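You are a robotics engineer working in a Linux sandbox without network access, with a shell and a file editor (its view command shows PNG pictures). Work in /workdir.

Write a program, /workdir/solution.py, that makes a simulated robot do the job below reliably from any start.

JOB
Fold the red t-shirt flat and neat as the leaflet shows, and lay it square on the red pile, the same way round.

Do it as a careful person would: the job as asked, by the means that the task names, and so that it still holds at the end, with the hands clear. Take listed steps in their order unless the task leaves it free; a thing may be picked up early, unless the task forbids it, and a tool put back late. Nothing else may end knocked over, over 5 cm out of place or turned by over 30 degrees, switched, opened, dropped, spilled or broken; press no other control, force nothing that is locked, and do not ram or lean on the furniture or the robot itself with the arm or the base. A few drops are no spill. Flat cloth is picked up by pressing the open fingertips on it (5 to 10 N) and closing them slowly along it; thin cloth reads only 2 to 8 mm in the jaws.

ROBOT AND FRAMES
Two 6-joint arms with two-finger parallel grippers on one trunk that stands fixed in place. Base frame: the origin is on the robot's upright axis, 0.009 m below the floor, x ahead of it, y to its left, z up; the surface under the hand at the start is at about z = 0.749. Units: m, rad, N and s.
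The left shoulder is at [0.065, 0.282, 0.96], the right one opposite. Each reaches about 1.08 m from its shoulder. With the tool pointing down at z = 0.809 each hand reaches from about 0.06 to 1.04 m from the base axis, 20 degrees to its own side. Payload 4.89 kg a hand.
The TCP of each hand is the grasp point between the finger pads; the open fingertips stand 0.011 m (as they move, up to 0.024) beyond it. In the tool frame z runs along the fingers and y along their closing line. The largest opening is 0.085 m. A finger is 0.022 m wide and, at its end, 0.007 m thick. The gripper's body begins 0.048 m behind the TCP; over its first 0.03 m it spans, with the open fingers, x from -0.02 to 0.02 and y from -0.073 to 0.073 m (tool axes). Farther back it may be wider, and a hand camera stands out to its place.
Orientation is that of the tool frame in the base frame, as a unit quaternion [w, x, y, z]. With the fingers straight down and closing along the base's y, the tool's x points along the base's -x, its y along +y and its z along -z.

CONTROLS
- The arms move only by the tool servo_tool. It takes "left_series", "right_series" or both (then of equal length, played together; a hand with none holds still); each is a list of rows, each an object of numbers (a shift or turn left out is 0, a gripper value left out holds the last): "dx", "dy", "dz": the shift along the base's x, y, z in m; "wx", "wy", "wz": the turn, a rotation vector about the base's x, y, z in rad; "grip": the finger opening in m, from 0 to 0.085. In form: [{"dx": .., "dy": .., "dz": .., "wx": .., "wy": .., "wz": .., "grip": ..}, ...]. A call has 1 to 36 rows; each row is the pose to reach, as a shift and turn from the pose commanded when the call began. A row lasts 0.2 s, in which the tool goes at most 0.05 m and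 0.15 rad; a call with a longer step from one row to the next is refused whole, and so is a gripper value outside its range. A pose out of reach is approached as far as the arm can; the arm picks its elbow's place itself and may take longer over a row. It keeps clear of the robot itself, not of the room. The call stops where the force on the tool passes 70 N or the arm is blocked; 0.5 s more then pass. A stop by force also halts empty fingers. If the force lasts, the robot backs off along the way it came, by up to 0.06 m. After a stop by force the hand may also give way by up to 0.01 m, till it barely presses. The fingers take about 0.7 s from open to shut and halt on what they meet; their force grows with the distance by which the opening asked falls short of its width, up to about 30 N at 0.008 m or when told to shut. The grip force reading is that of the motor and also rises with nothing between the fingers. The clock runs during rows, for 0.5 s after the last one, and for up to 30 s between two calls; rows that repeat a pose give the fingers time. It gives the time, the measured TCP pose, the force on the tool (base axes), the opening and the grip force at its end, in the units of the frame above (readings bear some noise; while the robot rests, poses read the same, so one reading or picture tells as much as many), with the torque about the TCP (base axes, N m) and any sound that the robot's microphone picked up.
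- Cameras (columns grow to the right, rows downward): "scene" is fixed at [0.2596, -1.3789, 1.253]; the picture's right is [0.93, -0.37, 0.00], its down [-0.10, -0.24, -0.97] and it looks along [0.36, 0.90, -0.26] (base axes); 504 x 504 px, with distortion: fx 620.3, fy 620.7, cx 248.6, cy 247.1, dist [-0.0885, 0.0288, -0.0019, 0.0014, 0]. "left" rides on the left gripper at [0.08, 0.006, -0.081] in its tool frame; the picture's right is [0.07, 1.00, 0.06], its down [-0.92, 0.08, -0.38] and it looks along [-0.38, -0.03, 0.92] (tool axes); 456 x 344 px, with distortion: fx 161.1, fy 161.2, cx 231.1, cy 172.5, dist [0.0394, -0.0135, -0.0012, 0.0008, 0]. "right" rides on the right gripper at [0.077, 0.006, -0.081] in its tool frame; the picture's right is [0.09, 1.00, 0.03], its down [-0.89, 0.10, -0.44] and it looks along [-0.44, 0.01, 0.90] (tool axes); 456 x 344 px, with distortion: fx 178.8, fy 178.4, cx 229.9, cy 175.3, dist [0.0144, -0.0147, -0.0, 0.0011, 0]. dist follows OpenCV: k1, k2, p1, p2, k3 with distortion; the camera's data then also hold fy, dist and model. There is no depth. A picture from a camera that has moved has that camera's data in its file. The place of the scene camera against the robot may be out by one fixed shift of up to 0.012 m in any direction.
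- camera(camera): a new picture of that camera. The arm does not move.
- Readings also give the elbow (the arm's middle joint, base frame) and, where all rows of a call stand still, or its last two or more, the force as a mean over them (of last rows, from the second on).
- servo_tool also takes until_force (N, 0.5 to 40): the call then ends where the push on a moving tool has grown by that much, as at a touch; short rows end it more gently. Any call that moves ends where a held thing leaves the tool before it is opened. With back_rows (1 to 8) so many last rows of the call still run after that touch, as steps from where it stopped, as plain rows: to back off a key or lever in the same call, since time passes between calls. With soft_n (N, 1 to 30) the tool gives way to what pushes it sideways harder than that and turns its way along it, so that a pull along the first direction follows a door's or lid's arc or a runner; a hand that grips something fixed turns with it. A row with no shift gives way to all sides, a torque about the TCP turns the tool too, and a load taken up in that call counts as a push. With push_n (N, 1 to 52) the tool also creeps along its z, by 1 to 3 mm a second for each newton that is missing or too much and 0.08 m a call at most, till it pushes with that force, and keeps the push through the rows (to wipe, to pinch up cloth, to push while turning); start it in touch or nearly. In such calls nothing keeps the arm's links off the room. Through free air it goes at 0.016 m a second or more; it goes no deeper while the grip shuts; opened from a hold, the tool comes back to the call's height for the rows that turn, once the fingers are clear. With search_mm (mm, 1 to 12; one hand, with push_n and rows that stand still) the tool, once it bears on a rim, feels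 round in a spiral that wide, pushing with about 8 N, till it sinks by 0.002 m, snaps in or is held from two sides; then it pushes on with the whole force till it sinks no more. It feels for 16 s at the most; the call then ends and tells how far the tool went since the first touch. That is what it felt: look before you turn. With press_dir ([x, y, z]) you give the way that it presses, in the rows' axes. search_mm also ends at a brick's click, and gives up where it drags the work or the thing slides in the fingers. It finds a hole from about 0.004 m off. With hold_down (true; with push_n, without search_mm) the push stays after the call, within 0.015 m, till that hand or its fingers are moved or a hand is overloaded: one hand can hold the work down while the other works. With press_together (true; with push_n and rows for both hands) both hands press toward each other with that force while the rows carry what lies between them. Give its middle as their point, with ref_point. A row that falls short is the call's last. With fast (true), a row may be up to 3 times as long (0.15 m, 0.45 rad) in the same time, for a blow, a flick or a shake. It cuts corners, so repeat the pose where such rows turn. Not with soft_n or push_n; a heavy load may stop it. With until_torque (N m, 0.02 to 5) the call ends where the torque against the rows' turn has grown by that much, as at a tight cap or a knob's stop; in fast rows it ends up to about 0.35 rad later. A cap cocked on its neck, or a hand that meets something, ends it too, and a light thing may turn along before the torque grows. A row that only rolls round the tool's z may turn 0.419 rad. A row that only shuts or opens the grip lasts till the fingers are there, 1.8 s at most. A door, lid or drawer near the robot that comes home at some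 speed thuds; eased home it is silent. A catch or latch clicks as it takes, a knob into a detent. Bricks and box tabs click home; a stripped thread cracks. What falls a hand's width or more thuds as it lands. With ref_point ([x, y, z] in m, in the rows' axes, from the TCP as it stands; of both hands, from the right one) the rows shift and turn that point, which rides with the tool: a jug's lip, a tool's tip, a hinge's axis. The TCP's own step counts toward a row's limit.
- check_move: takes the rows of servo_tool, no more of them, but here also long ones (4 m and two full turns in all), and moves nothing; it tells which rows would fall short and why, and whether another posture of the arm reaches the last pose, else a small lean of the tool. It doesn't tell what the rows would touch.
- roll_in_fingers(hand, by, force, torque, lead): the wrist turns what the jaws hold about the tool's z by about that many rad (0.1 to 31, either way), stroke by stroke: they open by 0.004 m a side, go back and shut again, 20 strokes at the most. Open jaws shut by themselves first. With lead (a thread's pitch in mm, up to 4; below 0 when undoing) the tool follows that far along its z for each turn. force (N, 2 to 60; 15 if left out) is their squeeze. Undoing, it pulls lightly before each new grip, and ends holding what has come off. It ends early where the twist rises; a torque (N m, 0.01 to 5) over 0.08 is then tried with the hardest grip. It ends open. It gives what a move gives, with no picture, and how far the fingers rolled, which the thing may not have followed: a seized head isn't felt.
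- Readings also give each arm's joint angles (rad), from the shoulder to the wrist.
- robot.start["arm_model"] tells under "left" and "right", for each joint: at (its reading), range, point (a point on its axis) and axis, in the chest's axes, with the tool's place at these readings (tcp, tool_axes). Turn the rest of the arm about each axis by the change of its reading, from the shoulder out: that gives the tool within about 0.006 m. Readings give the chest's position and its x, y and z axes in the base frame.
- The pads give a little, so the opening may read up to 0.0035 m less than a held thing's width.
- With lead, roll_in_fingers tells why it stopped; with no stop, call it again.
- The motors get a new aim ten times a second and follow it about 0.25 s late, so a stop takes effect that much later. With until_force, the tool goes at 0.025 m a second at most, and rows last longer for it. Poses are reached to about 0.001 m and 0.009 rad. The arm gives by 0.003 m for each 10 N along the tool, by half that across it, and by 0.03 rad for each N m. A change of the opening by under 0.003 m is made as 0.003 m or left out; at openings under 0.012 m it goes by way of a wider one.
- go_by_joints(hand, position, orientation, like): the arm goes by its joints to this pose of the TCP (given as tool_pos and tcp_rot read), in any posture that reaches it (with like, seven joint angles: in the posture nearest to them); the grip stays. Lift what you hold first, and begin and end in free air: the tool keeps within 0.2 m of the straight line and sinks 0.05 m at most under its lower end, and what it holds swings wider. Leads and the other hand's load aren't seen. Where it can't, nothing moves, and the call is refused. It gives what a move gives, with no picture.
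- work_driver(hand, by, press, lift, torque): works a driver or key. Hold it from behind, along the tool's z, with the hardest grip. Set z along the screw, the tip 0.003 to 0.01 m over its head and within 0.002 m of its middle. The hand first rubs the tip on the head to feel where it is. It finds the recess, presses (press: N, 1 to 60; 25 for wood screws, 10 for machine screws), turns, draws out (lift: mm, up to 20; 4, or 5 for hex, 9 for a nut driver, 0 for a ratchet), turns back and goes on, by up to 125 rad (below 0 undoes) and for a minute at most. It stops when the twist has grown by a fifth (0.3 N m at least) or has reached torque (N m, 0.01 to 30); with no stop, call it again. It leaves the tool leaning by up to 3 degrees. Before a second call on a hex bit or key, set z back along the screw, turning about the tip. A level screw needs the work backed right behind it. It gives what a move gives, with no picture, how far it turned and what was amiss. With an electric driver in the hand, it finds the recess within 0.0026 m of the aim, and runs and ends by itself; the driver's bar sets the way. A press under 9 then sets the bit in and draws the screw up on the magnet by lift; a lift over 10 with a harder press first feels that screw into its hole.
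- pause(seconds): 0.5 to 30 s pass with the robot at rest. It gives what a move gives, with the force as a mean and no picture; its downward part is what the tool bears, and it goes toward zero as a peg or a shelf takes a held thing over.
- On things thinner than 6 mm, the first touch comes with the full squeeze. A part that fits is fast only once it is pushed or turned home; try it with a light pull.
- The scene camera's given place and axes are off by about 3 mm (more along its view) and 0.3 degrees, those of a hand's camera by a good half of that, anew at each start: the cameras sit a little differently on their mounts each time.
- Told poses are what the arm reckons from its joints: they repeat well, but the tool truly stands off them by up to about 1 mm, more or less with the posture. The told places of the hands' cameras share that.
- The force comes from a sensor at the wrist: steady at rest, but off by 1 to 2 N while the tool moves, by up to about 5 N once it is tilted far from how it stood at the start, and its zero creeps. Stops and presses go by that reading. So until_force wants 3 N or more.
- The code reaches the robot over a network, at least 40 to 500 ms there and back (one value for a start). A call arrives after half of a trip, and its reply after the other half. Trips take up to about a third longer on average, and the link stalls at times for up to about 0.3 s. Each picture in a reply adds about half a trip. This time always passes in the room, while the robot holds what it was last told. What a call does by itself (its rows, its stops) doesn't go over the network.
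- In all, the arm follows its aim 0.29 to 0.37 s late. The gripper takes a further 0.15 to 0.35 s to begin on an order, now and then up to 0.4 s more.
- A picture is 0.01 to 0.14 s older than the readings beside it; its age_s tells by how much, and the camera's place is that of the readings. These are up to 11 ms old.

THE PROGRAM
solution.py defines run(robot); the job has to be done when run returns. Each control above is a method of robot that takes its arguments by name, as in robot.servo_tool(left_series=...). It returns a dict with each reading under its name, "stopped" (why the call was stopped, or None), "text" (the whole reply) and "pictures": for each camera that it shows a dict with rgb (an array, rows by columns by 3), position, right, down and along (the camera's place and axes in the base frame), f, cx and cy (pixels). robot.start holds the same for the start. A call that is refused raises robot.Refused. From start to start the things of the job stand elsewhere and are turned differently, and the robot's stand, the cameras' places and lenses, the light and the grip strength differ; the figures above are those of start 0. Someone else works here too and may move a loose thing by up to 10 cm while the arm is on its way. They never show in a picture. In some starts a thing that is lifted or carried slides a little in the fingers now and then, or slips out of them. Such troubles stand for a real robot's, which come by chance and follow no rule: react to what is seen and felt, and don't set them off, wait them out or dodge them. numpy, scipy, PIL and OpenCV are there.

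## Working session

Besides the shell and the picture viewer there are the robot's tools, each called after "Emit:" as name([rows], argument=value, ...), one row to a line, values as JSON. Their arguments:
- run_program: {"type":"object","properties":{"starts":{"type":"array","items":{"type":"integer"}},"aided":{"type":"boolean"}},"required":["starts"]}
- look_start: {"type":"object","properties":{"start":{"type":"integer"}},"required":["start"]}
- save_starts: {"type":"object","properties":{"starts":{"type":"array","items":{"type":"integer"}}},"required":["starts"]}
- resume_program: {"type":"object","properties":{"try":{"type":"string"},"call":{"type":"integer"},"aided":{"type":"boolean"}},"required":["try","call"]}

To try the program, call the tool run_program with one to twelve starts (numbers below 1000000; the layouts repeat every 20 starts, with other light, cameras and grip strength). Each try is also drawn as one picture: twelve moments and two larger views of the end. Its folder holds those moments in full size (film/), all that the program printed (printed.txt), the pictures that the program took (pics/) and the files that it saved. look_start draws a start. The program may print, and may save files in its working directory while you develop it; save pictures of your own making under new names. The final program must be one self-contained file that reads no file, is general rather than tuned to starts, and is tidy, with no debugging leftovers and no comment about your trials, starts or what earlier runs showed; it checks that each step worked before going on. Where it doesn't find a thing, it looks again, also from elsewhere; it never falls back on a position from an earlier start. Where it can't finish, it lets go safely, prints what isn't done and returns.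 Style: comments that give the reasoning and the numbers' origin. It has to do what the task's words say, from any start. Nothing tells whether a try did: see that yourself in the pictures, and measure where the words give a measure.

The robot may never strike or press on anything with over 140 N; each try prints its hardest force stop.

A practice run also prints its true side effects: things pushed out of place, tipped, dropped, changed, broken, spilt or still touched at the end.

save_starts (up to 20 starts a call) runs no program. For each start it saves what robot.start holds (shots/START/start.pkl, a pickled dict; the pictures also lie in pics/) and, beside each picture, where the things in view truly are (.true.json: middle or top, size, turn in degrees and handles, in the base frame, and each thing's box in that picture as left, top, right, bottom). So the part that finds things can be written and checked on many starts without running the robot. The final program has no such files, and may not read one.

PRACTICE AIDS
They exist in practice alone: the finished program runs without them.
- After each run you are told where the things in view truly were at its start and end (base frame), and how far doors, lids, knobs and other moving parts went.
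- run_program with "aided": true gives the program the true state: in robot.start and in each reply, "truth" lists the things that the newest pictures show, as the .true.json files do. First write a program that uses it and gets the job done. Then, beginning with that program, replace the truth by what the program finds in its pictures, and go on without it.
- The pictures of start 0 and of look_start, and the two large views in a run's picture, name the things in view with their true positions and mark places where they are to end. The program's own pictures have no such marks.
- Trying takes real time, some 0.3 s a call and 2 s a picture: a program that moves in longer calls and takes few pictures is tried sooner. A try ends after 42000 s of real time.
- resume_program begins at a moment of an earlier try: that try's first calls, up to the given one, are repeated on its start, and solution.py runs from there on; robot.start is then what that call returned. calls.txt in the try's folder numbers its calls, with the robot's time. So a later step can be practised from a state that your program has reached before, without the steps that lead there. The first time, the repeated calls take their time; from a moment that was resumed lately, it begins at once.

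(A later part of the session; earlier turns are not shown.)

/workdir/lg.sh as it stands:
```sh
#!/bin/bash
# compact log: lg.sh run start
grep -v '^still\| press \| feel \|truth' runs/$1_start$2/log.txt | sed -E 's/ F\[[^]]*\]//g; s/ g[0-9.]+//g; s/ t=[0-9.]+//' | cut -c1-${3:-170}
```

Emit:
run_program(starts=[227,307,627,207,638,415,615,219,507,643,644,645])

```text
start 227: the program ran to its end; ended at 495 s after 204 calls; force stops 0; side effects: none; picture: runs/050_start227/film.png
truly, at the start (base frame, m): red t-shirt middle [0.911, -0.066, 0.773], its own corners (two of the hem, then the upper outer ends) [[0.878, 0.007, 0.745], [0.882, -0.076, 0.747], [0.837, -0.111, 0.744], [0.945, 0.033, 0.744]], the middle of its top edge [0.955, -0.159, 0.752], 18% lying open; folded red t-shirt middle [0.587, -0.429, 0.795], turned -113.0 degrees; folded red t-shirt middle [0.591, -0.435, 0.774], turned -112.0 degrees; folded red t-shirt middle [0.6, -0.43, 0.753], turned -115.0 degrees; shirt leaflet middle [0.816, -0.642, 0.876], turned -128.0 degrees
truly, at the end (base frame, m): red t-shirt middle [0.582, -0.429, 0.82], its own corners (two of the hem, then the upper outer ends) [[0.688, -0.44, 0.814], [0.648, -0.544, 0.81], [0.627, -0.409, 0.829], [0.609, -0.459, 0.815]], the middle of its top edge [0.696, -0.483, 0.804], 27% lying open; folded red t-shirt middle [0.587, -0.429, 0.795], turned -114.0 degrees; folded red t-shirt middle [0.591, -0.435, 0.774], turned -112.0 degrees; folded red t-shirt middle [0.6, -0.43, 0.753], turned -115.0 degrees
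On the pile: the print is 11 mm off, the cloth juts out by 2 mm.
The shirt lies folded on the pile.

start 307: the program ran to its end; ended at 1509 s after 474 calls; force stops 0; side effects: none; picture: runs/050_start307/film.png
truly, at the start (base frame, m): red t-shirt middle [0.911, -0.066, 0.774], its own corners (two of the hem, then the upper outer ends) [[0.878, 0.007, 0.746], [0.882, -0.076, 0.749], [0.837, -0.111, 0.745], [0.945, 0.033, 0.745]], the middle of its top edge [0.955, -0.159, 0.754], 18% lying open; folded red t-shirt middle [0.587, -0.429, 0.796], turned -113.0 degrees; folded red t-shirt middle [0.591, -0.435, 0.775], turned -112.0 degrees; folded red t-shirt middle [0.6, -0.43, 0.755], turned -115.0 degrees; shirt leaflet middle [0.816, -0.642, 0.877], turned -128.0 degrees
truly, at the end (base frame, m): red t-shirt middle [0.922, 0.133, 0.767], its own corners (two of the hem, then the upper outer ends) [[0.872, 0.024, 0.746], [0.947, 0.046, 0.749], [0.906, 0.114, 0.757], [0.762, 0.063, 0.755]], the middle of its top edge [0.881, 0.101, 0.747], 21% lying open; folded red t-shirt middle [0.587, -0.429, 0.796], turned -113.0 degrees; folded red t-shirt middle [0.591, -0.435, 0.775], turned -112.0 degrees; folded red t-shirt middle [0.6, -0.43, 0.755], turned -115.0 degrees
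On the pile: the print is 26 mm off, the cloth juts out by 11 mm.
On the pile: the print is 27 mm off, the cloth juts out by 13 mm.
e held thing left the tool; the commanded pose is now the measured one
Not done: folding the shirt and laying it on the pile (time).

start 627: the program ran to its end; ended at 444 s after 142 calls; force stops 0; side effects: none; picture: runs/050_start627/film.png
truly, at the start (base frame, m): red t-shirt middle [0.911, -0.066, 0.777], its own corners (two of the hem, then the upper outer ends) [[0.878, 0.007, 0.748], [0.882, -0.076, 0.751], [0.837, -0.111, 0.748], [0.945, 0.033, 0.748]], the middle of its top edge [0.955, -0.159, 0.756], 18% lying open; folded red t-shirt middle [0.587, -0.429, 0.799], turned -113.0 degrees; folded red t-shirt middle [0.591, -0.435, 0.778], turned -112.0 degrees; folded red t-shirt middle [0.6, -0.43, 0.757], turned -115.0 degrees
truly, at the end (base frame, m): red t-shirt middle [0.581, -0.427, 0.825], its own corners (two of the hem, then the upper outer ends) [[0.715, -0.434, 0.806], [0.643, -0.514, 0.812], [0.632, -0.452, 0.825], [0.622, -0.438, 0.824]], the middle of its top edge [0.708, -0.46, 0.812], 27% lying open; folded red t-shirt middle [0.587, -0.429, 0.799], turned -113.0 degrees; folded red t-shirt middle [0.591, -0.435, 0.778], turned -112.0 degrees; folded red t-shirt middle [0.6, -0.43, 0.757], turned -115.0 degrees
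On the pile: the print is 13 mm off, the cloth juts out by 6 mm.
The shirt lies folded on the pile.

start 207: the program ran to its end; ended at 1442 s after 524 calls; force stops 0; side effects: none; picture: runs/050_start207/film.png
truly, at the start (base frame, m): red t-shirt middle [0.917, -0.137, 0.779], its own corners (two of the hem, then the upper outer ends) [[0.884, -0.063, 0.75], [0.888, -0.146, 0.753], [0.843, -0.181, 0.75], [0.952, -0.037, 0.75]], the middle of its top edge [0.961, -0.229, 0.758], 18% lying open; folded red t-shirt middle [0.594, -0.5, 0.801], turned -113.0 degrees; folded red t-shirt middle [0.597, -0.505, 0.78], turned -112.0 degrees; folded red t-shirt middle [0.606, -0.501, 0.759], turned -115.0 degrees
truly, at the end (base frame, m): red t-shirt middle [0.929, -0.112, 0.757], its own corners (two of the hem, then the upper outer ends) [[0.647, -0.048, 0.76], [0.912, 0.148, 0.758], [1.127, -0.138, 0.754], [0.88, -0.323, 0.756]], the middle of its top edge [1.031, -0.235, 0.79], 67% lying open; folded red t-shirt middle [0.582, -0.499, 0.801], turned -120.0 degrees; folded red t-shirt middle [0.588, -0.503, 0.78], turned -119.0 degrees; folded red t-shirt middle [0.603, -0.489, 0.759], turned -119.0 degrees
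e held thing left the tool; the commanded pose is now the measured one
On the pile: the print is 25 mm off, the cloth juts out by 11 mm.
Not done: folding the shirt and laying it on the pile (time).

start 638: the program ran to its end; ended at 388 s after 146 calls; force stops 0; side effects: none; picture: runs/050_start638/film.png
truly, at the start (base frame, m): red t-shirt middle [0.912, -0.069, 0.777], its own corners (two of the hem, then the upper outer ends) [[0.878, 0.004, 0.749], [0.883, -0.079, 0.751], [0.839, -0.115, 0.748], [0.945, 0.031, 0.748]], the middle of its top edge [0.957, -0.161, 0.756], 18% lying open; folded red t-shirt middle [0.48, -0.313, 0.799], turned -141.0 degrees; folded red t-shirt middle [0.475, -0.32, 0.778], turned -140.0 degrees; folded red t-shirt middle [0.482, -0.322, 0.757], turned -143.0 degrees; shirt leaflet middle [0.745, -0.518, 0.88], turned -137.0 degrees
truly, at the end (base frame, m): red t-shirt middle [0.473, -0.307, 0.828], its own corners (two of the hem, then the upper outer ends) [[0.578, -0.328, 0.813], [0.473, -0.413, 0.811], [0.5, -0.367, 0.819], [0.497, -0.326, 0.816]], the middle of its top edge [0.563, -0.403, 0.809], 28% lying open; folded red t-shirt middle [0.48, -0.313, 0.799], turned -141.0 degrees; folded red t-shirt middle [0.475, -0.32, 0.778], turned -140.0 degrees; folded red t-shirt middle [0.482, -0.322, 0.757], turned -143.0 degrees; shirt leaflet middle [0.745, -0.518, 0.88], turned -137.0 degrees
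On the pile: the print is 21 mm off, the cloth juts out by 9 mm.
The shirt lies folded on the pile.

start 415: the program ran to its end; ended at 451 s after 158 calls; force stops 0; side effects: none; picture: runs/050_start415/film.png
truly, at the start (base frame, m): red t-shirt middle [0.924, 0.008, 0.778], its own corners (two of the hem, then the upper outer ends) [[0.878, 0.074, 0.75], [0.897, -0.006, 0.753], [0.86, -0.049, 0.749], [0.939, 0.112, 0.749]], the middle of its top edge [0.984, -0.075, 0.758], 18% lying open; folded red t-shirt middle [0.505, -0.241, 0.8], turned -156.0 degrees; folded red t-shirt middle [0.498, -0.248, 0.779], turned -155.0 degrees; folded red t-shirt middle [0.507, -0.249, 0.759], turned -157.0 degrees; shirt leaflet middle [0.793, -0.383, 0.881], turned -140.0 degrees
truly, at the end (base frame, m): red t-shirt middle [0.503, -0.236, 0.828], its own corners (two of the hem, then the upper outer ends) [[0.63, -0.297, 0.822], [0.496, -0.314, 0.831], [0.462, -0.242, 0.833], [0.502, -0.302, 0.828]], the middle of its top edge [0.559, -0.349, 0.813], 27% lying open; folded red t-shirt middle [0.505, -0.241, 0.8], turned -156.0 degrees; folded red t-shirt middle [0.498, -0.248, 0.779], turned -155.0 degrees; folded red t-shirt middle [0.507, -0.249, 0.759], turned -157.0 degrees
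On the pile: the print is 19 mm off, the cloth juts out by 9 mm.
The shirt lies folded on the pile.

start 615: the program ran to its end; ended at 487 s after 186 calls; force stops 0; side effects: none; picture: runs/050_start615/film.png
truly, at the start (base frame, m): red t-shirt middle [0.924, 0.008, 0.776], its own corners (two of the hem, then the upper outer ends) [[0.878, 0.074, 0.748], [0.897, -0.006, 0.75], [0.86, -0.049, 0.747], [0.939, 0.112, 0.747]], the middle of its top edge [0.984, -0.075, 0.756], 18% lying open; folded red t-shirt middle [0.505, -0.241, 0.798], turned -156.0 degrees; folded red t-shirt middle [0.498, -0.248, 0.777], turned -155.0 degrees; folded red t-shirt middle [0.507, -0.249, 0.757], turned -157.0 degrees; shirt leaflet middle [0.793, -0.382, 0.879], turned -140.0 degrees
truly, at the end (base frame, m): red t-shirt middle [0.502, -0.237, 0.825], its own corners (two of the hem, then the upper outer ends) [[0.627, -0.311, 0.812], [0.481, -0.383, 0.816], [0.547, -0.245, 0.833], [0.522, -0.28, 0.836]], the middle of its top edge [0.534, -0.347, 0.819], 27% lying open; folded red t-shirt middle [0.505, -0.241, 0.798], turned -156.0 degrees; folded red t-shirt middle [0.498, -0.248, 0.777], turned -155.0 degrees; folded red t-shirt middle [0.507, -0.249, 0.757], turned -157.0 degrees
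On the pile: the print is 14 mm off, the cloth juts out by 8 mm.
The shirt lies folded on the pile.

start 219: the program ran to its end; ended at 832 s after 252 calls; force stops 0; side effects: none; picture: runs/050_start219/film.png
truly, at the start (base frame, m): red t-shirt middle [0.982, 0.033, 0.78], its own corners (two of the hem, then the upper outer ends) [[0.923, 0.088, 0.751], [0.959, 0.013, 0.754], [0.932, -0.037, 0.751], [0.975, 0.138, 0.751]], the middle of its top edge [1.058, -0.035, 0.759], 18% lying open
truly, at the end (base frame, m): red t-shirt middle [0.874, -0.519, 0.825], its own corners (two of the hem, then the upper outer ends) [[0.989, -0.436, 0.813], [1.02, -0.577, 0.817], [0.914, -0.523, 0.827], [0.925, -0.521, 0.834]], the middle of its top edge [0.989, -0.496, 0.817], 28% lying open
On the pile: the print is 13 mm off, the cloth juts out by 12 mm.
The shirt lies folded on the pile.

start 507: the program ran to its end; ended at 606 s after 187 calls; force stops 0; side effects: none; picture: runs/050_start507/film.png
truly, at the start (base frame, m): red t-shirt middle [0.853, -0.213, 0.769], its own corners (two of the hem, then the upper outer ends) [[0.82, -0.14, 0.741], [0.824, -0.222, 0.743], [0.779, -0.258, 0.74], [0.887, -0.114, 0.74]], the middle of its top edge [0.896, -0.306, 0.748], 18% lying open; folded red t-shirt middle [0.529, -0.576, 0.791], turned -113.0 degrees; folded red t-shirt middle [0.533, -0.582, 0.77], turned -112.0 degrees; folded red t-shirt middle [0.542, -0.577, 0.749], turned -115.0 degrees
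truly, at the end (base frame, m): red t-shirt middle [0.538, -0.579, 0.816], its own corners (two of the hem, then the upper outer ends) [[0.632, -0.624, 0.808], [0.58, -0.685, 0.808], [0.583, -0.569, 0.81], [0.557, -0.591, 0.818]], the middle of its top edge [0.656, -0.639, 0.79], 28% lying open; folded red t-shirt middle [0.539, -0.584, 0.791], turned -118.0 degrees; folded red t-shirt middle [0.544, -0.589, 0.77], turned -117.0 degrees; folded red t-shirt middle [0.556, -0.578, 0.749], turned -119.0 degrees
On the pile: the print is 22 mm off, the cloth juts out by 12 mm.
The shirt lies folded on the pile.

start 643: the program ran to its end; ended at 320 s after 129 calls; force stops 0; side effects: none; picture: runs/050_start643/film.png
truly, at the start (base frame, m): red t-shirt middle [0.513, -0.04, 0.761], its own corners (two of the hem, then the upper outer ends) [[0.441, -0.006, 0.732], [0.497, -0.067, 0.735], [0.486, -0.122, 0.732], [0.475, 0.057, 0.732]], the middle of its top edge [0.606, -0.083, 0.74], 18% lying open; shirt leaflet middle [0.764, -0.477, 0.863], turned -87.0 degrees; folded red t-shirt middle [0.468, -0.519, 0.783], turned -78.0 degrees
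truly, at the end (base frame, m): red t-shirt middle [0.458, -0.526, 0.806], its own corners (two of the hem, then the upper outer ends) [[0.58, -0.45, 0.796], [0.588, -0.524, 0.799], [0.482, -0.498, 0.812], [0.499, -0.556, 0.813]], the middle of its top edge [0.567, -0.496, 0.809], 27% lying open; folded red t-shirt middle [0.468, -0.519, 0.783], turned -78.0 degrees; folded red t-shirt middle [0.475, -0.519, 0.762], turned -77.0 degrees; folded red t-shirt middle [0.479, -0.512, 0.741], turned -80.0 degrees; shirt leaflet middle [0.764, -0.477, 0.863], turned -87.0 degrees
On the pile: the print is 10 mm off, the cloth juts out by 1 mm.
The shirt lies folded on the pile.

start 644: the program ran to its end; ended at 367 s after 128 calls; force stops 0; side effects: none; picture: runs/050_start644/film.png
truly, at the start (base frame, m): red t-shirt middle [0.583, -0.032, 0.763], its own corners (two of the hem, then the upper outer ends) [[0.506, -0.01, 0.735], [0.571, -0.06, 0.737], [0.569, -0.117, 0.734], [0.529, 0.059, 0.734]], the middle of its top edge [0.682, -0.058, 0.743], 17% lying open; folded red t-shirt middle [0.522, -0.444, 0.785], turned -60.0 degrees; folded red t-shirt middle [0.528, -0.449, 0.764], turned -59.0 degrees; folded red t-shirt middle [0.53, -0.441, 0.743], turned -62.0 degrees; shirt leaflet middle [0.858, -0.415, 0.866], turned -83.0 degrees
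truly, at the end (base frame, m): red t-shirt middle [0.508, -0.446, 0.811], its own corners (two of the hem, then the upper outer ends) [[0.593, -0.352, 0.799], [0.632, -0.439, 0.811], [0.512, -0.465, 0.804], [0.458, -0.44, 0.806]], the middle of its top edge [0.612, -0.38, 0.804], 26% lying open; folded red t-shirt middle [0.522, -0.444, 0.785], turned -60.0 degrees; folded red t-shirt middle [0.528, -0.449, 0.764], turned -59.0 degrees; folded red t-shirt middle [0.53, -0.441, 0.743], turned -62.0 degrees
On the pile: the print is 6 mm off, the cloth juts out by 8 mm.
The shirt lies folded on the pile.

start 645: the program ran to its end; ended at 379 s after 146 calls; force stops 0; side effects: none; picture: runs/050_start645/film.png
truly, at the start (base frame, m): red t-shirt middle [0.678, 0.024, 0.778], its own corners (two of the hem, then the upper outer ends) [[0.6, 0.046, 0.749], [0.666, -0.004, 0.752], [0.665, -0.061, 0.749], [0.624, 0.114, 0.749]], the middle of its top edge [0.777, -0.002, 0.757], 18% lying open; folded red t-shirt middle [0.621, -0.402, 0.799], turned -122.0 degrees; folded red t-shirt middle [0.62, -0.405, 0.779], turned -121.0 degrees; folded red t-shirt middle [0.628, -0.403, 0.758], turned -123.0 degrees
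truly, at the end (base frame, m): red t-shirt middle [0.604, -0.4, 0.824], its own corners (two of the hem, then the upper outer ends) [[0.727, -0.452, 0.811], [0.649, -0.511, 0.817], [0.658, -0.382, 0.825], [0.61, -0.442, 0.817]], the middle of its top edge [0.702, -0.478, 0.813], 27% lying open; folded red t-shirt middle [0.616, -0.405, 0.799], turned -126.0 degrees; folded red t-shirt middle [0.614, -0.409, 0.779], turned -125.0 degrees; folded red t-shirt middle [0.626, -0.401, 0.758], turned -126.0 degrees
On the pile: the print is 10 mm off, the cloth juts out by 5 mm.
The shirt lies folded on the pile.
```

```bash
cd /workdir; cat ends2.py; tail -3 truth_end.txt; for s in 227 307 627 207 638 415 615 219 507 643 644 645; do echo $s $(grep '>>\|PRINT' runs/050_start$s/log.txt | cut -d' ' -f2 | cut -c1-9) $(grep -m1 '^fit' runs/050_start$s/log.txt|cut -c18-); done
```

```text
"""ends2.py RUN [starts]: edge views + heights in the true pile frame (from truth_end.txt)"""
import sys; A=sys.argv[1:]; sys.argv=sys.argv[:1]; __name__='x'
exec(open('/workdir/mvs.py').read())
mm=lambda v:str(np.rint(np.array(v)*1000).astype(int).tolist()).replace(' ','')
ims=[]
for l in open('/workdir/truth_end.txt'):
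    w=l.split()
    if w[0]!=A[0] or A[1:] and w[1] not in A[1:]: continue
    v=np.array(w[2:],float); F=Frame(v[:2],np.radians(v[3]+90)); P=v[4:].reshape(-1,3); Q=np.c_[F.local(P),P[:,2]-v[2]-.0105]
    pics,c,z,T=L(f'/workdir/runs/{w[0]}_start{w[1]}/end.mvs'); H,col,ok=heights(pics,F,z)
    inner=ok.copy(); inner[:50]=inner[275:]=False; inner[:,:62]=inner[:,258:]=False
    print(w[1],'est',mm(F.local(c)),'mid',mm(Q[0]),'hem',mm(Q[1:3]),'neck',mm(Q[3]),'H5/50/90/99',mm(np.percentile(H[inner],[5,50,90,99])))
    g=np.arange(.16,-.16,-.001); q=F.world(lattice(g,g)); halves=[]
    for side in (1,-1):
        p=max(pics,key=lambda p:side*F.local(np.array(p['position']))[1]); u,vv,_=project(p,np.dstack([q,np.full(q.shape[:2],z+.015)]))
        im=cv2.remap(p['rgb'],u.astype('f4'),vv.astype('f4'),cv2.INTER_CUBIC); halves.append(im[:,:160] if side>0 else im[:,160:])
    out=[np.hstack(halves).copy(),np.ascontiguousarray(cv2.applyColorMap(np.clip(H/.05*255,0,255).astype('u1'),cv2.COLORMAP_JET)[...,::-1]*ok[...,None]).astype('u1')]
    for im in out: cv2.rectangle(im,(160-107,160-122),(160+107,160+122),(255,255,255))
    cv2.putText(out[0],w[1],(3,14),0,.5,(255,255,0)); ims.append(np.vstack(out))
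tools.save('v/a.png',tools.grid(ims,min(len(ims),6)))
048 628 0.632 -0.452 0.789 -72 0.627 -0.457 0.812 0.731 -0.38 0.799 0.74 -0.471 0.809 0.742 -0.413 0.8
048 629 0.554 -0.467 0.798 -108 0.542 -0.462 0.822 0.678 -0.469 0.813 0.645 -0.532 0.817 0.65 -0.511 0.818
048 632 0.46 -0.551 0.782 -99 0.449 -0.548 0.806 0.579 -0.513 0.794 0.538 -0.624 0.802 0.57 -0.569 0.797
227 shake_out lay_by_he fold_side fold_side fold_hem SLID fold_hem put_on_pi SLID put_on_pi On The 0.011 [ 0.721 -0.12 ] 143.4
307 shake_out lay_by_he fold_side fold_side SLID fold_side fold_hem SLID fold_hem put_on_pi On take_off_ trail shake_out shake_out lay_by_he lay_by_he shake_out SLID shake_out lay_by_he lay_by_he SLID lay_by_he shake_out shake_out lay_by_he lay_by_he fold_side fold_side fold_hem SLID fold_hem put_on_pi On take_off_ trail shake_out Trying put_down trail Not put_down 0.014 [ 0.721 -0.106] 143.6
627 shake_out lay_by_he fold_side fold_side fold_hem SLID fold_hem put_on_pi On The 0.017 [ 0.712 -0.116] 145.3
207 shake_out shake_out shake_out SLID shake_out lay_by_he fold_side fold_side SLID fold_side fold_hem SLID Trying put_down fold_hem put_on_pi SLID put_on_pi On take_off_ trail shake_out shake_out lay_by_he SLID lay_by_he lay_by_he SLID fold_side SLID lay_by_he SLID lay_by_he SLID lay_by_he shake_out shake_out shake_out SLID lay_by_he lay_by_he fold_side SLID shake_out shake_out lay_by_he SLID lay_by_he fold_side SLID lay_by_he SLID Not put_down push_home push_home push_home 0.019 [ 0.826 -0.198] 242.9
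638 shake_out lay_by_he fold_side fold_side fold_hem SLID fold_hem put_on_pi On The 0.016 [ 0.729 -0.054] 129.5
415 shake_out lay_by_he fold_side fold_side SLID fold_side fold_hem SLID fold_hem put_on_pi On The 0.009 [0.772 0.05 ] 125.6
615 shake_out lay_by_he fold_side fold_side SLID fold_side fold_hem SLID fold_hem SLID fold_hem SLID fold_hem put_on_pi On The 0.009 [0.733 0.043] 125.9
219 shake_out lay_by_he fold_side fold_side SLID fold_side SLID fold_side fold_hem SLID fold_hem put_on_pi SLID put_on_pi SLID put_on_pi SLID put_on_pi SLID put_on_pi On The push_home push_home push_home 0.019 [0.858 0.007] 170.4
507 shake_out lay_by_he fold_side fold_side SLID fold_side fold_hem SLID fold_hem put_on_pi SLID put_on_pi On The push_home push_home push_home 0.018 [ 0.822 -0.232] 242.5
643 shake_out lay_by_he fold_side fold_side fold_hem put_on_pi On The 0.012 [0.522 0.022] 212.2
644 shake_out lay_by_he fold_side fold_side fold_hem put_on_pi On The 0.014 [0.569 0.089] 124.4
645 shake_out lay_by_he fold_side fold_side fold_hem put_on_pi On The push_home push_home push_home 0.014 [0.616 0.044] 176.3
```

```bash
cd /workdir && cat >> truth_end.txt <<'E'
050 227 0.587 -0.429 0.795 -114 0.582 -0.429 0.82 0.688 -0.44 0.814 0.648 -0.544 0.81 0.696 -0.483 0.804
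050 627 0.587 -0.429 0.799 -113 0.581 -0.427 0.825 0.715 -0.434 0.806 0.643 -0.514 0.812 0.708 -0.46 0.812
050 638 0.48 -0.313 0.799 -141 0.473 -0.307 0.828 0.578 -0.328 0.813 0.473 -0.413 0.811 0.563 -0.403 0.809
050 415 0.505 -0.241 0.8 -156 0.503 -0.236 0.828 0.63 -0.297 0.822 0.496 -0.314 0.831 0.559 -0.349 0.813
050 615 0.505 -0.241 0.798 -156 0.502 -0.237 0.825 0.627 -0.311 0.812 0.481 -0.383 0.816 0.534 -0.347 0.819
050 507 0.539 -0.584 0.791 -118 0.538 -0.579 0.816 0.632 -0.624 0.808 0.58 -0.685 0.808 0.656 -0.639 0.79
050 643 0.468 -0.519 0.783 -78 0.458 -0.526 0.806 0.58 -0.45 0.796 0.588 -0.524 0.799 0.567 -0.496 0.809
050 644 0.522 -0.444 0.785 -60 0.508 -0.446 0.811 0.593 -0.352 0.799 0.632 -0.439 0.811 0.612 -0.38 0.804
050 645 0.616 -0.405 0.799 -126 0.604 -0.4 0.824 0.727 -0.452 0.811 0.649 -0.511 0.817 0.702 -0.478 0.813
E
grep '^pile' runs/050_start219/log.txt | sed -n '1p;$p'; grep ' 219 \| 19 ' truth_end.txt
```

```text
pile 18 [ 0.892 -0.517] 13.2 [0.226 0.206] 0.0614 []
pile 240 [ 0.88 -0.52] 11.5 [0.237 0.225] 0.0864 []
```

```bash
cd /workdir && echo "050 219 0.885 -0.519 0.801 -78.5 0.874 -0.519 0.825 0.989 -0.436 0.813 1.02 -0.577 0.817 0.989 -0.496 0.817" >> truth_end.txt && sed -i 's/min(len(ims),6)/min(len(ims),5 if len(ims)==10 else 6)/' ends2.py && python3 ends2.py 050
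```

```text
227 est [0,-4] mid [-5,-2,14] hem [[97,31,8],[103,-80,5]] neck [122,-5,-1] H5/50/90/99 [21,30,37,40]
627 est [-4,-6] mid [-6,-1,15] hem [[120,45,-3],[85,-56,3]] neck [123,19,3] H5/50/90/99 [13,33,39,40]
638 est [1,1] mid [-9,-2,18] hem [[73,67,3],[73,-68,2]] neck [122,8,0] H5/50/90/99 [9,33,43,48]
415 est [0,-2] mid [-5,0,17] hem [[102,91,11],[63,-38,20]] neck [121,5,2] H5/50/90/99 [13,33,43,48]
615 est [0,-3] mid [-5,-1,16] hem [[114,83,4],[120,-80,7]] neck [109,-17,10] H5/50/90/99 [21,30,37,40]
507 est [5,4] mid [-3,4,14] hem [[101,8,7],[84,-70,7]] neck [129,6,-12] H5/50/90/99 [19,30,36,37]
643 est [2,0] mid [-11,-5,13] hem [[124,44,3],[116,-30,6]] neck [102,2,16] H5/50/90/99 [21,25,31,36]
644 est [-1,1] mid [-13,5,16] hem [[107,44,4],[98,-51,16]] neck [110,10,9] H5/50/90/99 [19,30,36,39]
645 est [-7,-5] mid [-13,-3,14] hem [[117,27,2],[89,-66,7]] neck [112,-9,3] H5/50/90/99 [12,30,36,39]
219 est [-5,0] mid [-11,2,13] hem [[118,61,1],[121,-84,5]] neck [106,2,5] H5/50/90/99 [16,27,33,37]
```

View /workdir/v/a.png

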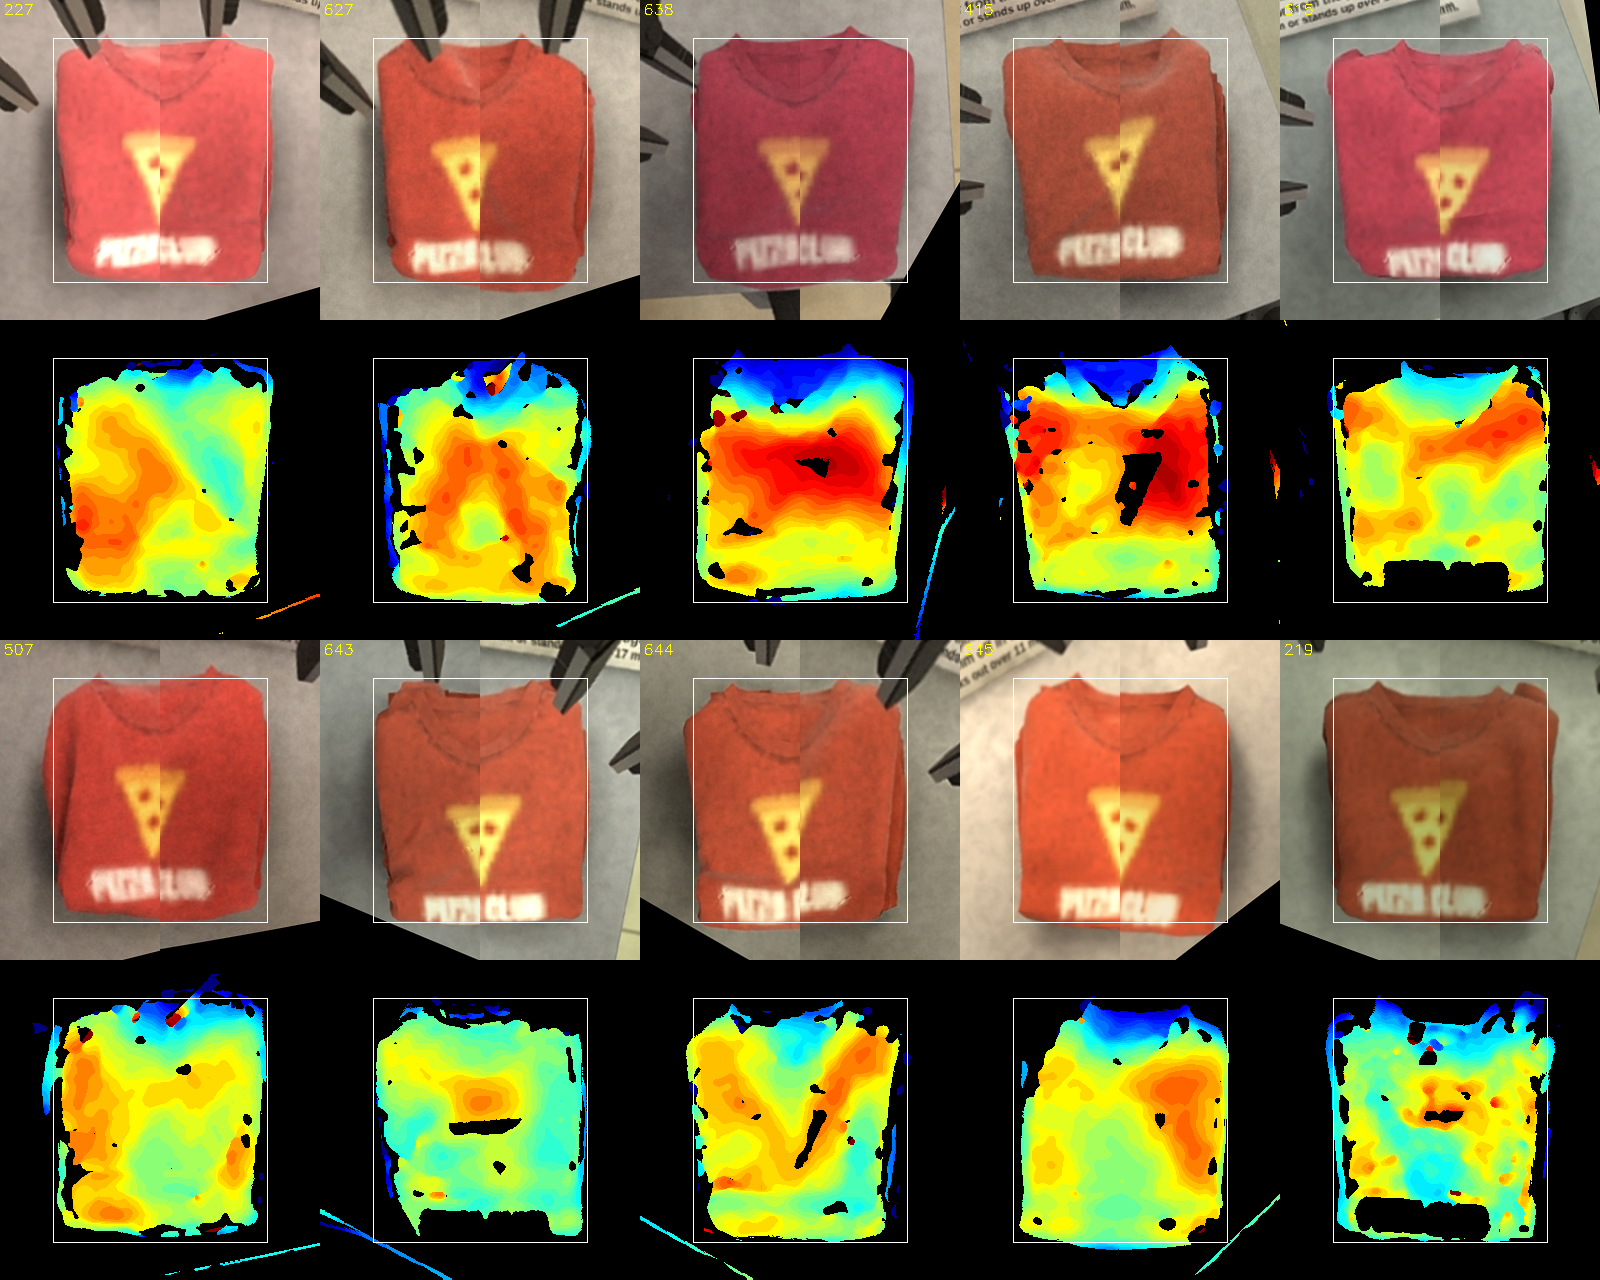

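```bash
cd /workdir && for s in 638 415 307 207 507 643; do echo == $s; ./lg.sh 050 $s 190 | grep -A22 -m1 -B0 '>> fold_hem' | head -0; ./lg.sh 050 $s 190 | awk '/>> fold_hem/{buf=""} {buf=buf"\n"$0} /On the pile/{print buf}' | grep -v 'let_go\|^pile'; done; cat sights.py
```

```text
== 638

>> fold_hem cpu=34
#103 [2686 +2.8] pinch l:[0.707 -0.205 0.775] w0.0035 r:[0.836 -0.245 0.774] w0.0028 
#104 [2899 +8.0] fold l:[0.777 0.027 0.945] w0.0024 r:[0.889 -0.019 0.948] w0.0028 
#105 [3111 +8.0] fold l:[0.835 0.225 0.816] w0.0024 r:[0.935 0.168 0.811] w0.0028 
#106 [3153 +1.4] fold l:[0.839 0.232 0.797] w0.0024 r:[0.936 0.174 0.789] w0.0028 
sight 113 [0.864 0.099] 0.0448
fit [0.236 0.207] 0.029 [ 0.83  -0.018] 74.2
>> put_on_pile cpu=35
toe 7.0 [[24, 40, 38, 35, 32, 27, 11, 5, -2, 10, 10], [0, -14, -38, -16, 4, 3, 5, 5, 11, 11, 11]]
#121 [3443 +2.8] pinch l:[0.758 0.042 0.778] w0.0073 r:[0.913 -0.004 0.779] w0.0084 
#123 [3617 +4.0] put_on_pile l:[0.8 0.208 1.063] w0.0063 r:[0.941 0.145 1.054] w0.0077 
#124 [3863 +8.0] put_on_pile l:[0.611 -0.072 1.071] w0.0063 r:[0.775 -0.053 1.075] w0.0073 
#125 [4285 +8.0] put_on_pile l:[0.431 -0.378 1.077] w0.0063 r:[0.567 -0.295 1.08] w0.0066 
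#126 [4667 +8.0] put_on_pile l:[0.42 -0.358 0.942] w0.0059 r:[0.555 -0.275 0.944] w0.0066 
#127 [4833 +5.4] put_on_pile l:[0.355 -0.277 0.846] w0.0063 r:[0.489 -0.189 0.85] w0.0073 
PRINT On the pile: the print is 21 mm off, the cloth juts out by 9 mm.
== 415

>> fold_hem cpu=61
#118 [3378 +3.2] pinch l:[0.564 0.087 0.775] w0.0023 r:[0.579 -0.045 0.777] w0.0023 
#119 [3589 +7.4] fold l:[0.998 0.134 0.799] w0.0023 r:[1.009 -0.008 0.795] w0.002 
sight 126 [0.916 0.054] 0.0441
fit [0.236 0.207] 0.021 [0.794 0.035] 9.0
>> put_on_pile cpu=62
toe 5.2 [[8, 23, 25, 23, 23, 23, 19, 15, 19, 23, 15], [16, 23, 16, 8, 6, 11, 15, 15, 11, 23, 23]]
#134 [3867 +3.0] pinch l:[0.815 0.114 0.781] w0.0067 r:[0.839 -0.034 0.779] w0.0075 
#136 [4017 +4.5] put_on_pile l:[0.971 0.147 1.065] w0.0064 r:[0.989 -0.009 1.064] w0.0067 
#137 [4253 +8.2] put_on_pile l:[0.453 -0.272 1.08] w0.0064 r:[0.597 -0.225 1.081] w0.0064 
#138 [4488 +8.3] put_on_pile l:[0.444 -0.299 0.964] w0.0061 r:[0.585 -0.242 0.967] w0.0064 
#139 [4673 +5.9] put_on_pile l:[0.392 -0.181 0.849] w0.0061 r:[0.533 -0.119 0.849] w0.0067 
PRINT On the pile: the print is 19 mm off, the cloth juts out by 9 mm.
== 307

>> fold_hem cpu=52
#115 [2533 +2.8] pinch l:[0.567 -0.105 0.772] w0.0025 r:[0.671 -0.203 0.772] w0.0025 
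#116 [2684 +4.9] fold l:[0.863 0.239 0.792] w0.002 r:[0.947 0.13 0.79] w0.0025 
sight 123 [0.841 0.102] 0.0468
fit [0.236 0.207] 0.02 [0.759 0.005] 49.3
>> put_on_pile cpu=53
toe 13.8 [[41, 63, 67, 64, 59, 56, 56, 56, 56, 64, 58], [-2, -3, -17, -18, -8, 16, 27, 30, 25, 22, 22]]
#131 [3048 +2.7] pinch l:[0.842 -0.012 0.777] w0.0073 r:[0.711 0.09 0.774] w0.0067 
#133 [3391 +8.9] put_on_pile l:[0.943 0.117 1.063] w0.0067 r:[0.81 0.209 1.048] w0.0059 
#134 [3664 +8.7] put_on_pile l:[0.648 -0.336 1.074] w0.0064 r:[0.571 -0.495 1.069] w0.0048 
#135 [3822 +4.3] put_on_pile l:[0.531 -0.315 0.847] w0.0059 r:[0.462 -0.48 0.838] w0.0048 
PRINT On the pile: the print is 26 mm off, the cloth juts out by 11 mm.

>> fold_hem cpu=412
#407 [9028 +2.6] pinch l:[0.575 -0.13 0.773] w0.002 r:[0.676 -0.201 0.771] w0.0017 
#408 [9088 +7.9] fold l:[0.769 0.139 0.931] w0.002 r:[0.855 0.059 0.933] w0.0017 
#409 [9135 +5.5] fold l:[0.849 0.239 0.794] w0.002 r:[0.919 0.152 0.792] w0.0017 
sight 416 [0.831 0.101] 0.0469
fit [0.236 0.207] 0.014 [ 0.759 -0.001] 54.4
>> put_on_pile cpu=413
toe 12.1 [[40, 64, 69, 64, 59, 55, 55, 55, 55, 64, 58], [-1, -3, -18, -18, -7, 16, 27, 30, 25, 22, 22]]
#424 [9286 +2.7] pinch l:[0.84 -0.015 0.777] w0.0073 r:[0.703 0.08 0.775] w0.0056 
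#426 [9396 +9.1] put_on_pile l:[0.929 0.123 1.062] w0.0067 r:[0.79 0.206 1.046] w0.0053 
#427 [9503 +7.8] put_on_pile l:[0.543 -0.321 0.856] w0.0064 r:[0.473 -0.485 0.846] w0.0053 
#428 [9523 +1.1] put_on_pile l:[0.532 -0.315 0.847] w0.0067 r:[0.462 -0.479 0.838] w0.0053 
PRINT On the pile: the print is 27 mm off, the cloth juts out by 13 mm.
== 207

>> fold_hem cpu=74
#165 [3797 +2.8] pinch l:[0.544 -0.145 0.777] w0.0027 r:[0.638 -0.25 0.777] w0.0027 
#166 [3917 +4.8] fold l:[0.888 0.159 0.798] w0.0019 r:[0.959 0.044 0.798] w0.0015 
sight 173 [0.845 0.027] 0.0456
fit [0.236 0.207] 0.016 [ 0.756 -0.059] 403.8
>> put_on_pile cpu=75
#181 [4201 +1.6] slide l:[0.82 0.011 0.77] w0.0851 
>> SLID [ 0.756 -0.059] 404.0 [ 0.75  -0.093] 416.0
sight 187 [0.82  0.011] 0.0455
fit [0.236 0.207] 0.016 [ 0.749 -0.09 ] 414.8
>> put_on_pile cpu=118
#193 [4303 +2.8] slide r:[0.675 -0.321 0.816] w0.0859 
toe 12.3 [[40, 51, 60, 55, 52, 47, 47, 47, 47, 35, 42], [-10, -12, -24, -23, -13, 7, 18, 21, 16, 13, 13]]
#201 [4490 +2.8] pinch l:[0.823 -0.103 0.783] w0.0072 r:[0.697 -0.011 0.78] w0.0065 
#203 [4732 +8.3] put_on_pile l:[0.914 0.036 1.066] w0.0072 r:[0.783 0.116 1.054] w0.0061 
#204 [4934 +8.2] put_on_pile l:[0.615 -0.213 0.853] w0.0065 r:[0.552 -0.366 0.848] w0.0057 
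PRINT On the pile: the print is 25 mm off, the cloth juts out by 11 mm.
== 507

>> fold_hem cpu=76
#114 [2703 +3.0] pinch l:[0.745 0.031 0.767] w0.0035 r:[0.846 -0.051 0.767] w0.0029 
#115 [2915 +8.2] fold l:[0.572 -0.19 0.934] w0.0029 r:[0.675 -0.279 0.932] w0.002 
#116 [3122 +8.1] fold l:[0.472 -0.316 0.821] w0.0029 r:[0.585 -0.395 0.822] w0.002 
#117 [3184 +2.3] fold l:[0.468 -0.326 0.792] w0.0029 r:[0.583 -0.4 0.79] w0.0015 
sight 125 [ 0.588 -0.286] 0.0468
fit [0.236 0.207] 0.021 [ 0.665 -0.186] 232.8
>> put_on_pile cpu=77
#133 [3581 +3.3] slide l:[0.731 -0.155 0.757] w0.0869 
>> SLID [ 0.665 -0.186] 233.0 [ 0.806 -0.055] 233.0
sight 139 [ 0.729 -0.159] 0.0464
fit [0.236 0.207] 0.021 [ 0.807 -0.06 ] 231.7
>> put_on_pile cpu=111
#145 [3679 +3.4] slide r:[0.629 -0.4 0.806] w0.0865 
toe 3.8 [[-6, 16, 16, 16, 16, 16, 16, 16, 16, 16, 11], [15, 23, 23, 23, 23, 22, 28, 35, 25, 23, 23]]
#153 [3924 +2.9] pinch l:[0.72 -0.046 0.772] w0.0084 r:[0.844 -0.126 0.773] w0.0084 
#155 [4175 +6.5] put_on_pile l:[0.614 -0.177 1.056] w0.0079 r:[0.748 -0.263 1.057] w0.0073 
#156 [4398 +7.9] put_on_pile l:[0.571 -0.288 0.84] w0.0068 r:[0.511 -0.434 0.844] w0.0068 
PRINT On the pile: the print is 22 mm off, the cloth juts out by 12 mm.
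== 643

>> fold_hem cpu=153
#91 [2104 +2.7] pinch l:[0.677 0.197 0.758] w0.0041 r:[0.743 0.09 0.758] w0.0041 
#92 [2263 +4.6] fold l:[0.299 -0.05 0.782] w0.0036 r:[0.375 -0.159 0.781] w0.0041 
sight 99 [ 0.408 -0.047] 0.0462
fit [0.236 0.207] 0.023 [0.511 0.02 ] 212.6
>> put_on_pile cpu=154
toe 3.1 [[1, 15, 15, 15, 15, 15, 15, 15, 15, 5, 10], [9, 24, 17, 24, 24, 24, 35, 34, 24, 34, 34]]
#107 [2527 +2.6] pinch l:[0.447 0.066 0.762] w0.008 r:[0.529 -0.053 0.762] w0.0068 
#109 [2673 +3.4] put_on_pile l:[0.3 -0.022 1.053] w0.0077 r:[0.39 -0.151 1.051] w0.0065 
#110 [2909 +6.0] put_on_pile l:[0.365 -0.455 0.832] w0.0077 r:[0.393 -0.612 0.837] w0.0065 
PRINT On the pile: the print is 10 mm off, the cloth juts out by 1 mm.
"""sights.py cols half res 'glob of .sight' : top views (x up, y left)"""
import sys,glob,pickle,os,tools,numpy as np,cv2
n,half,res=int(sys.argv[1]),float(sys.argv[2]),float(sys.argv[3]); ims=[]
for g in sys.argv[4:]:
  for f in sorted(glob.glob(g)):
    z,rim,pr,t=pickle.load(open(f,'rb'))[:4]; k=int(os.path.basename(f)[:3]); c=(rim.max(0)+rim.min(0))/2
    ps=[pickle.load(open(q,'rb')) for q in sorted(glob.glob(os.path.dirname(f)+'/*.pkl')) if k-3<=int(os.path.basename(q)[:3])<=k]
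    A=dict(x0=c[0]-half,x1=c[0]+half,y0=c[1]-half,y1=c[1]+half,res=res)
    def hid(p): return 1-tools.ortho(p,z+.005,rgb=1-p['hidden'],**A)
    ps.sort(key=lambda p:hid(p).mean()); im=tools.ortho(ps[0],z+.005,**A)
    if len(ps)>1: h=hid(ps[0])>0; im[h]=tools.ortho(ps[1],z+.005,**A)[h]
    px=lambda q:np.stack([(A['y1']-np.array(q)[...,1])/res,(A['x1']-np.array(q)[...,0])/res],-1).round().astype(int)
    for q in px(rim[::4]): cv2.circle(im,tuple(q),0,(0,255,0))
    if t:
        for j,q in enumerate(t['own_corners']+[t['neck']]): cv2.circle(im,tuple(px(q)),2,(0,0,255),-1); cv2.putText(im,'0123n'[j],tuple(px(q)+3),0,.4,(255,255,255))
    cv2.putText(im,f.split('start')[-1].replace('pk/','')[:-6]+(f" top {1000*(t['top_z']-z):.0f}" if t else ''),(3,14),0,.5,(255,255,0),1); ims.append(im)
tools.save('v/a.png',tools.grid(ims,n))
```

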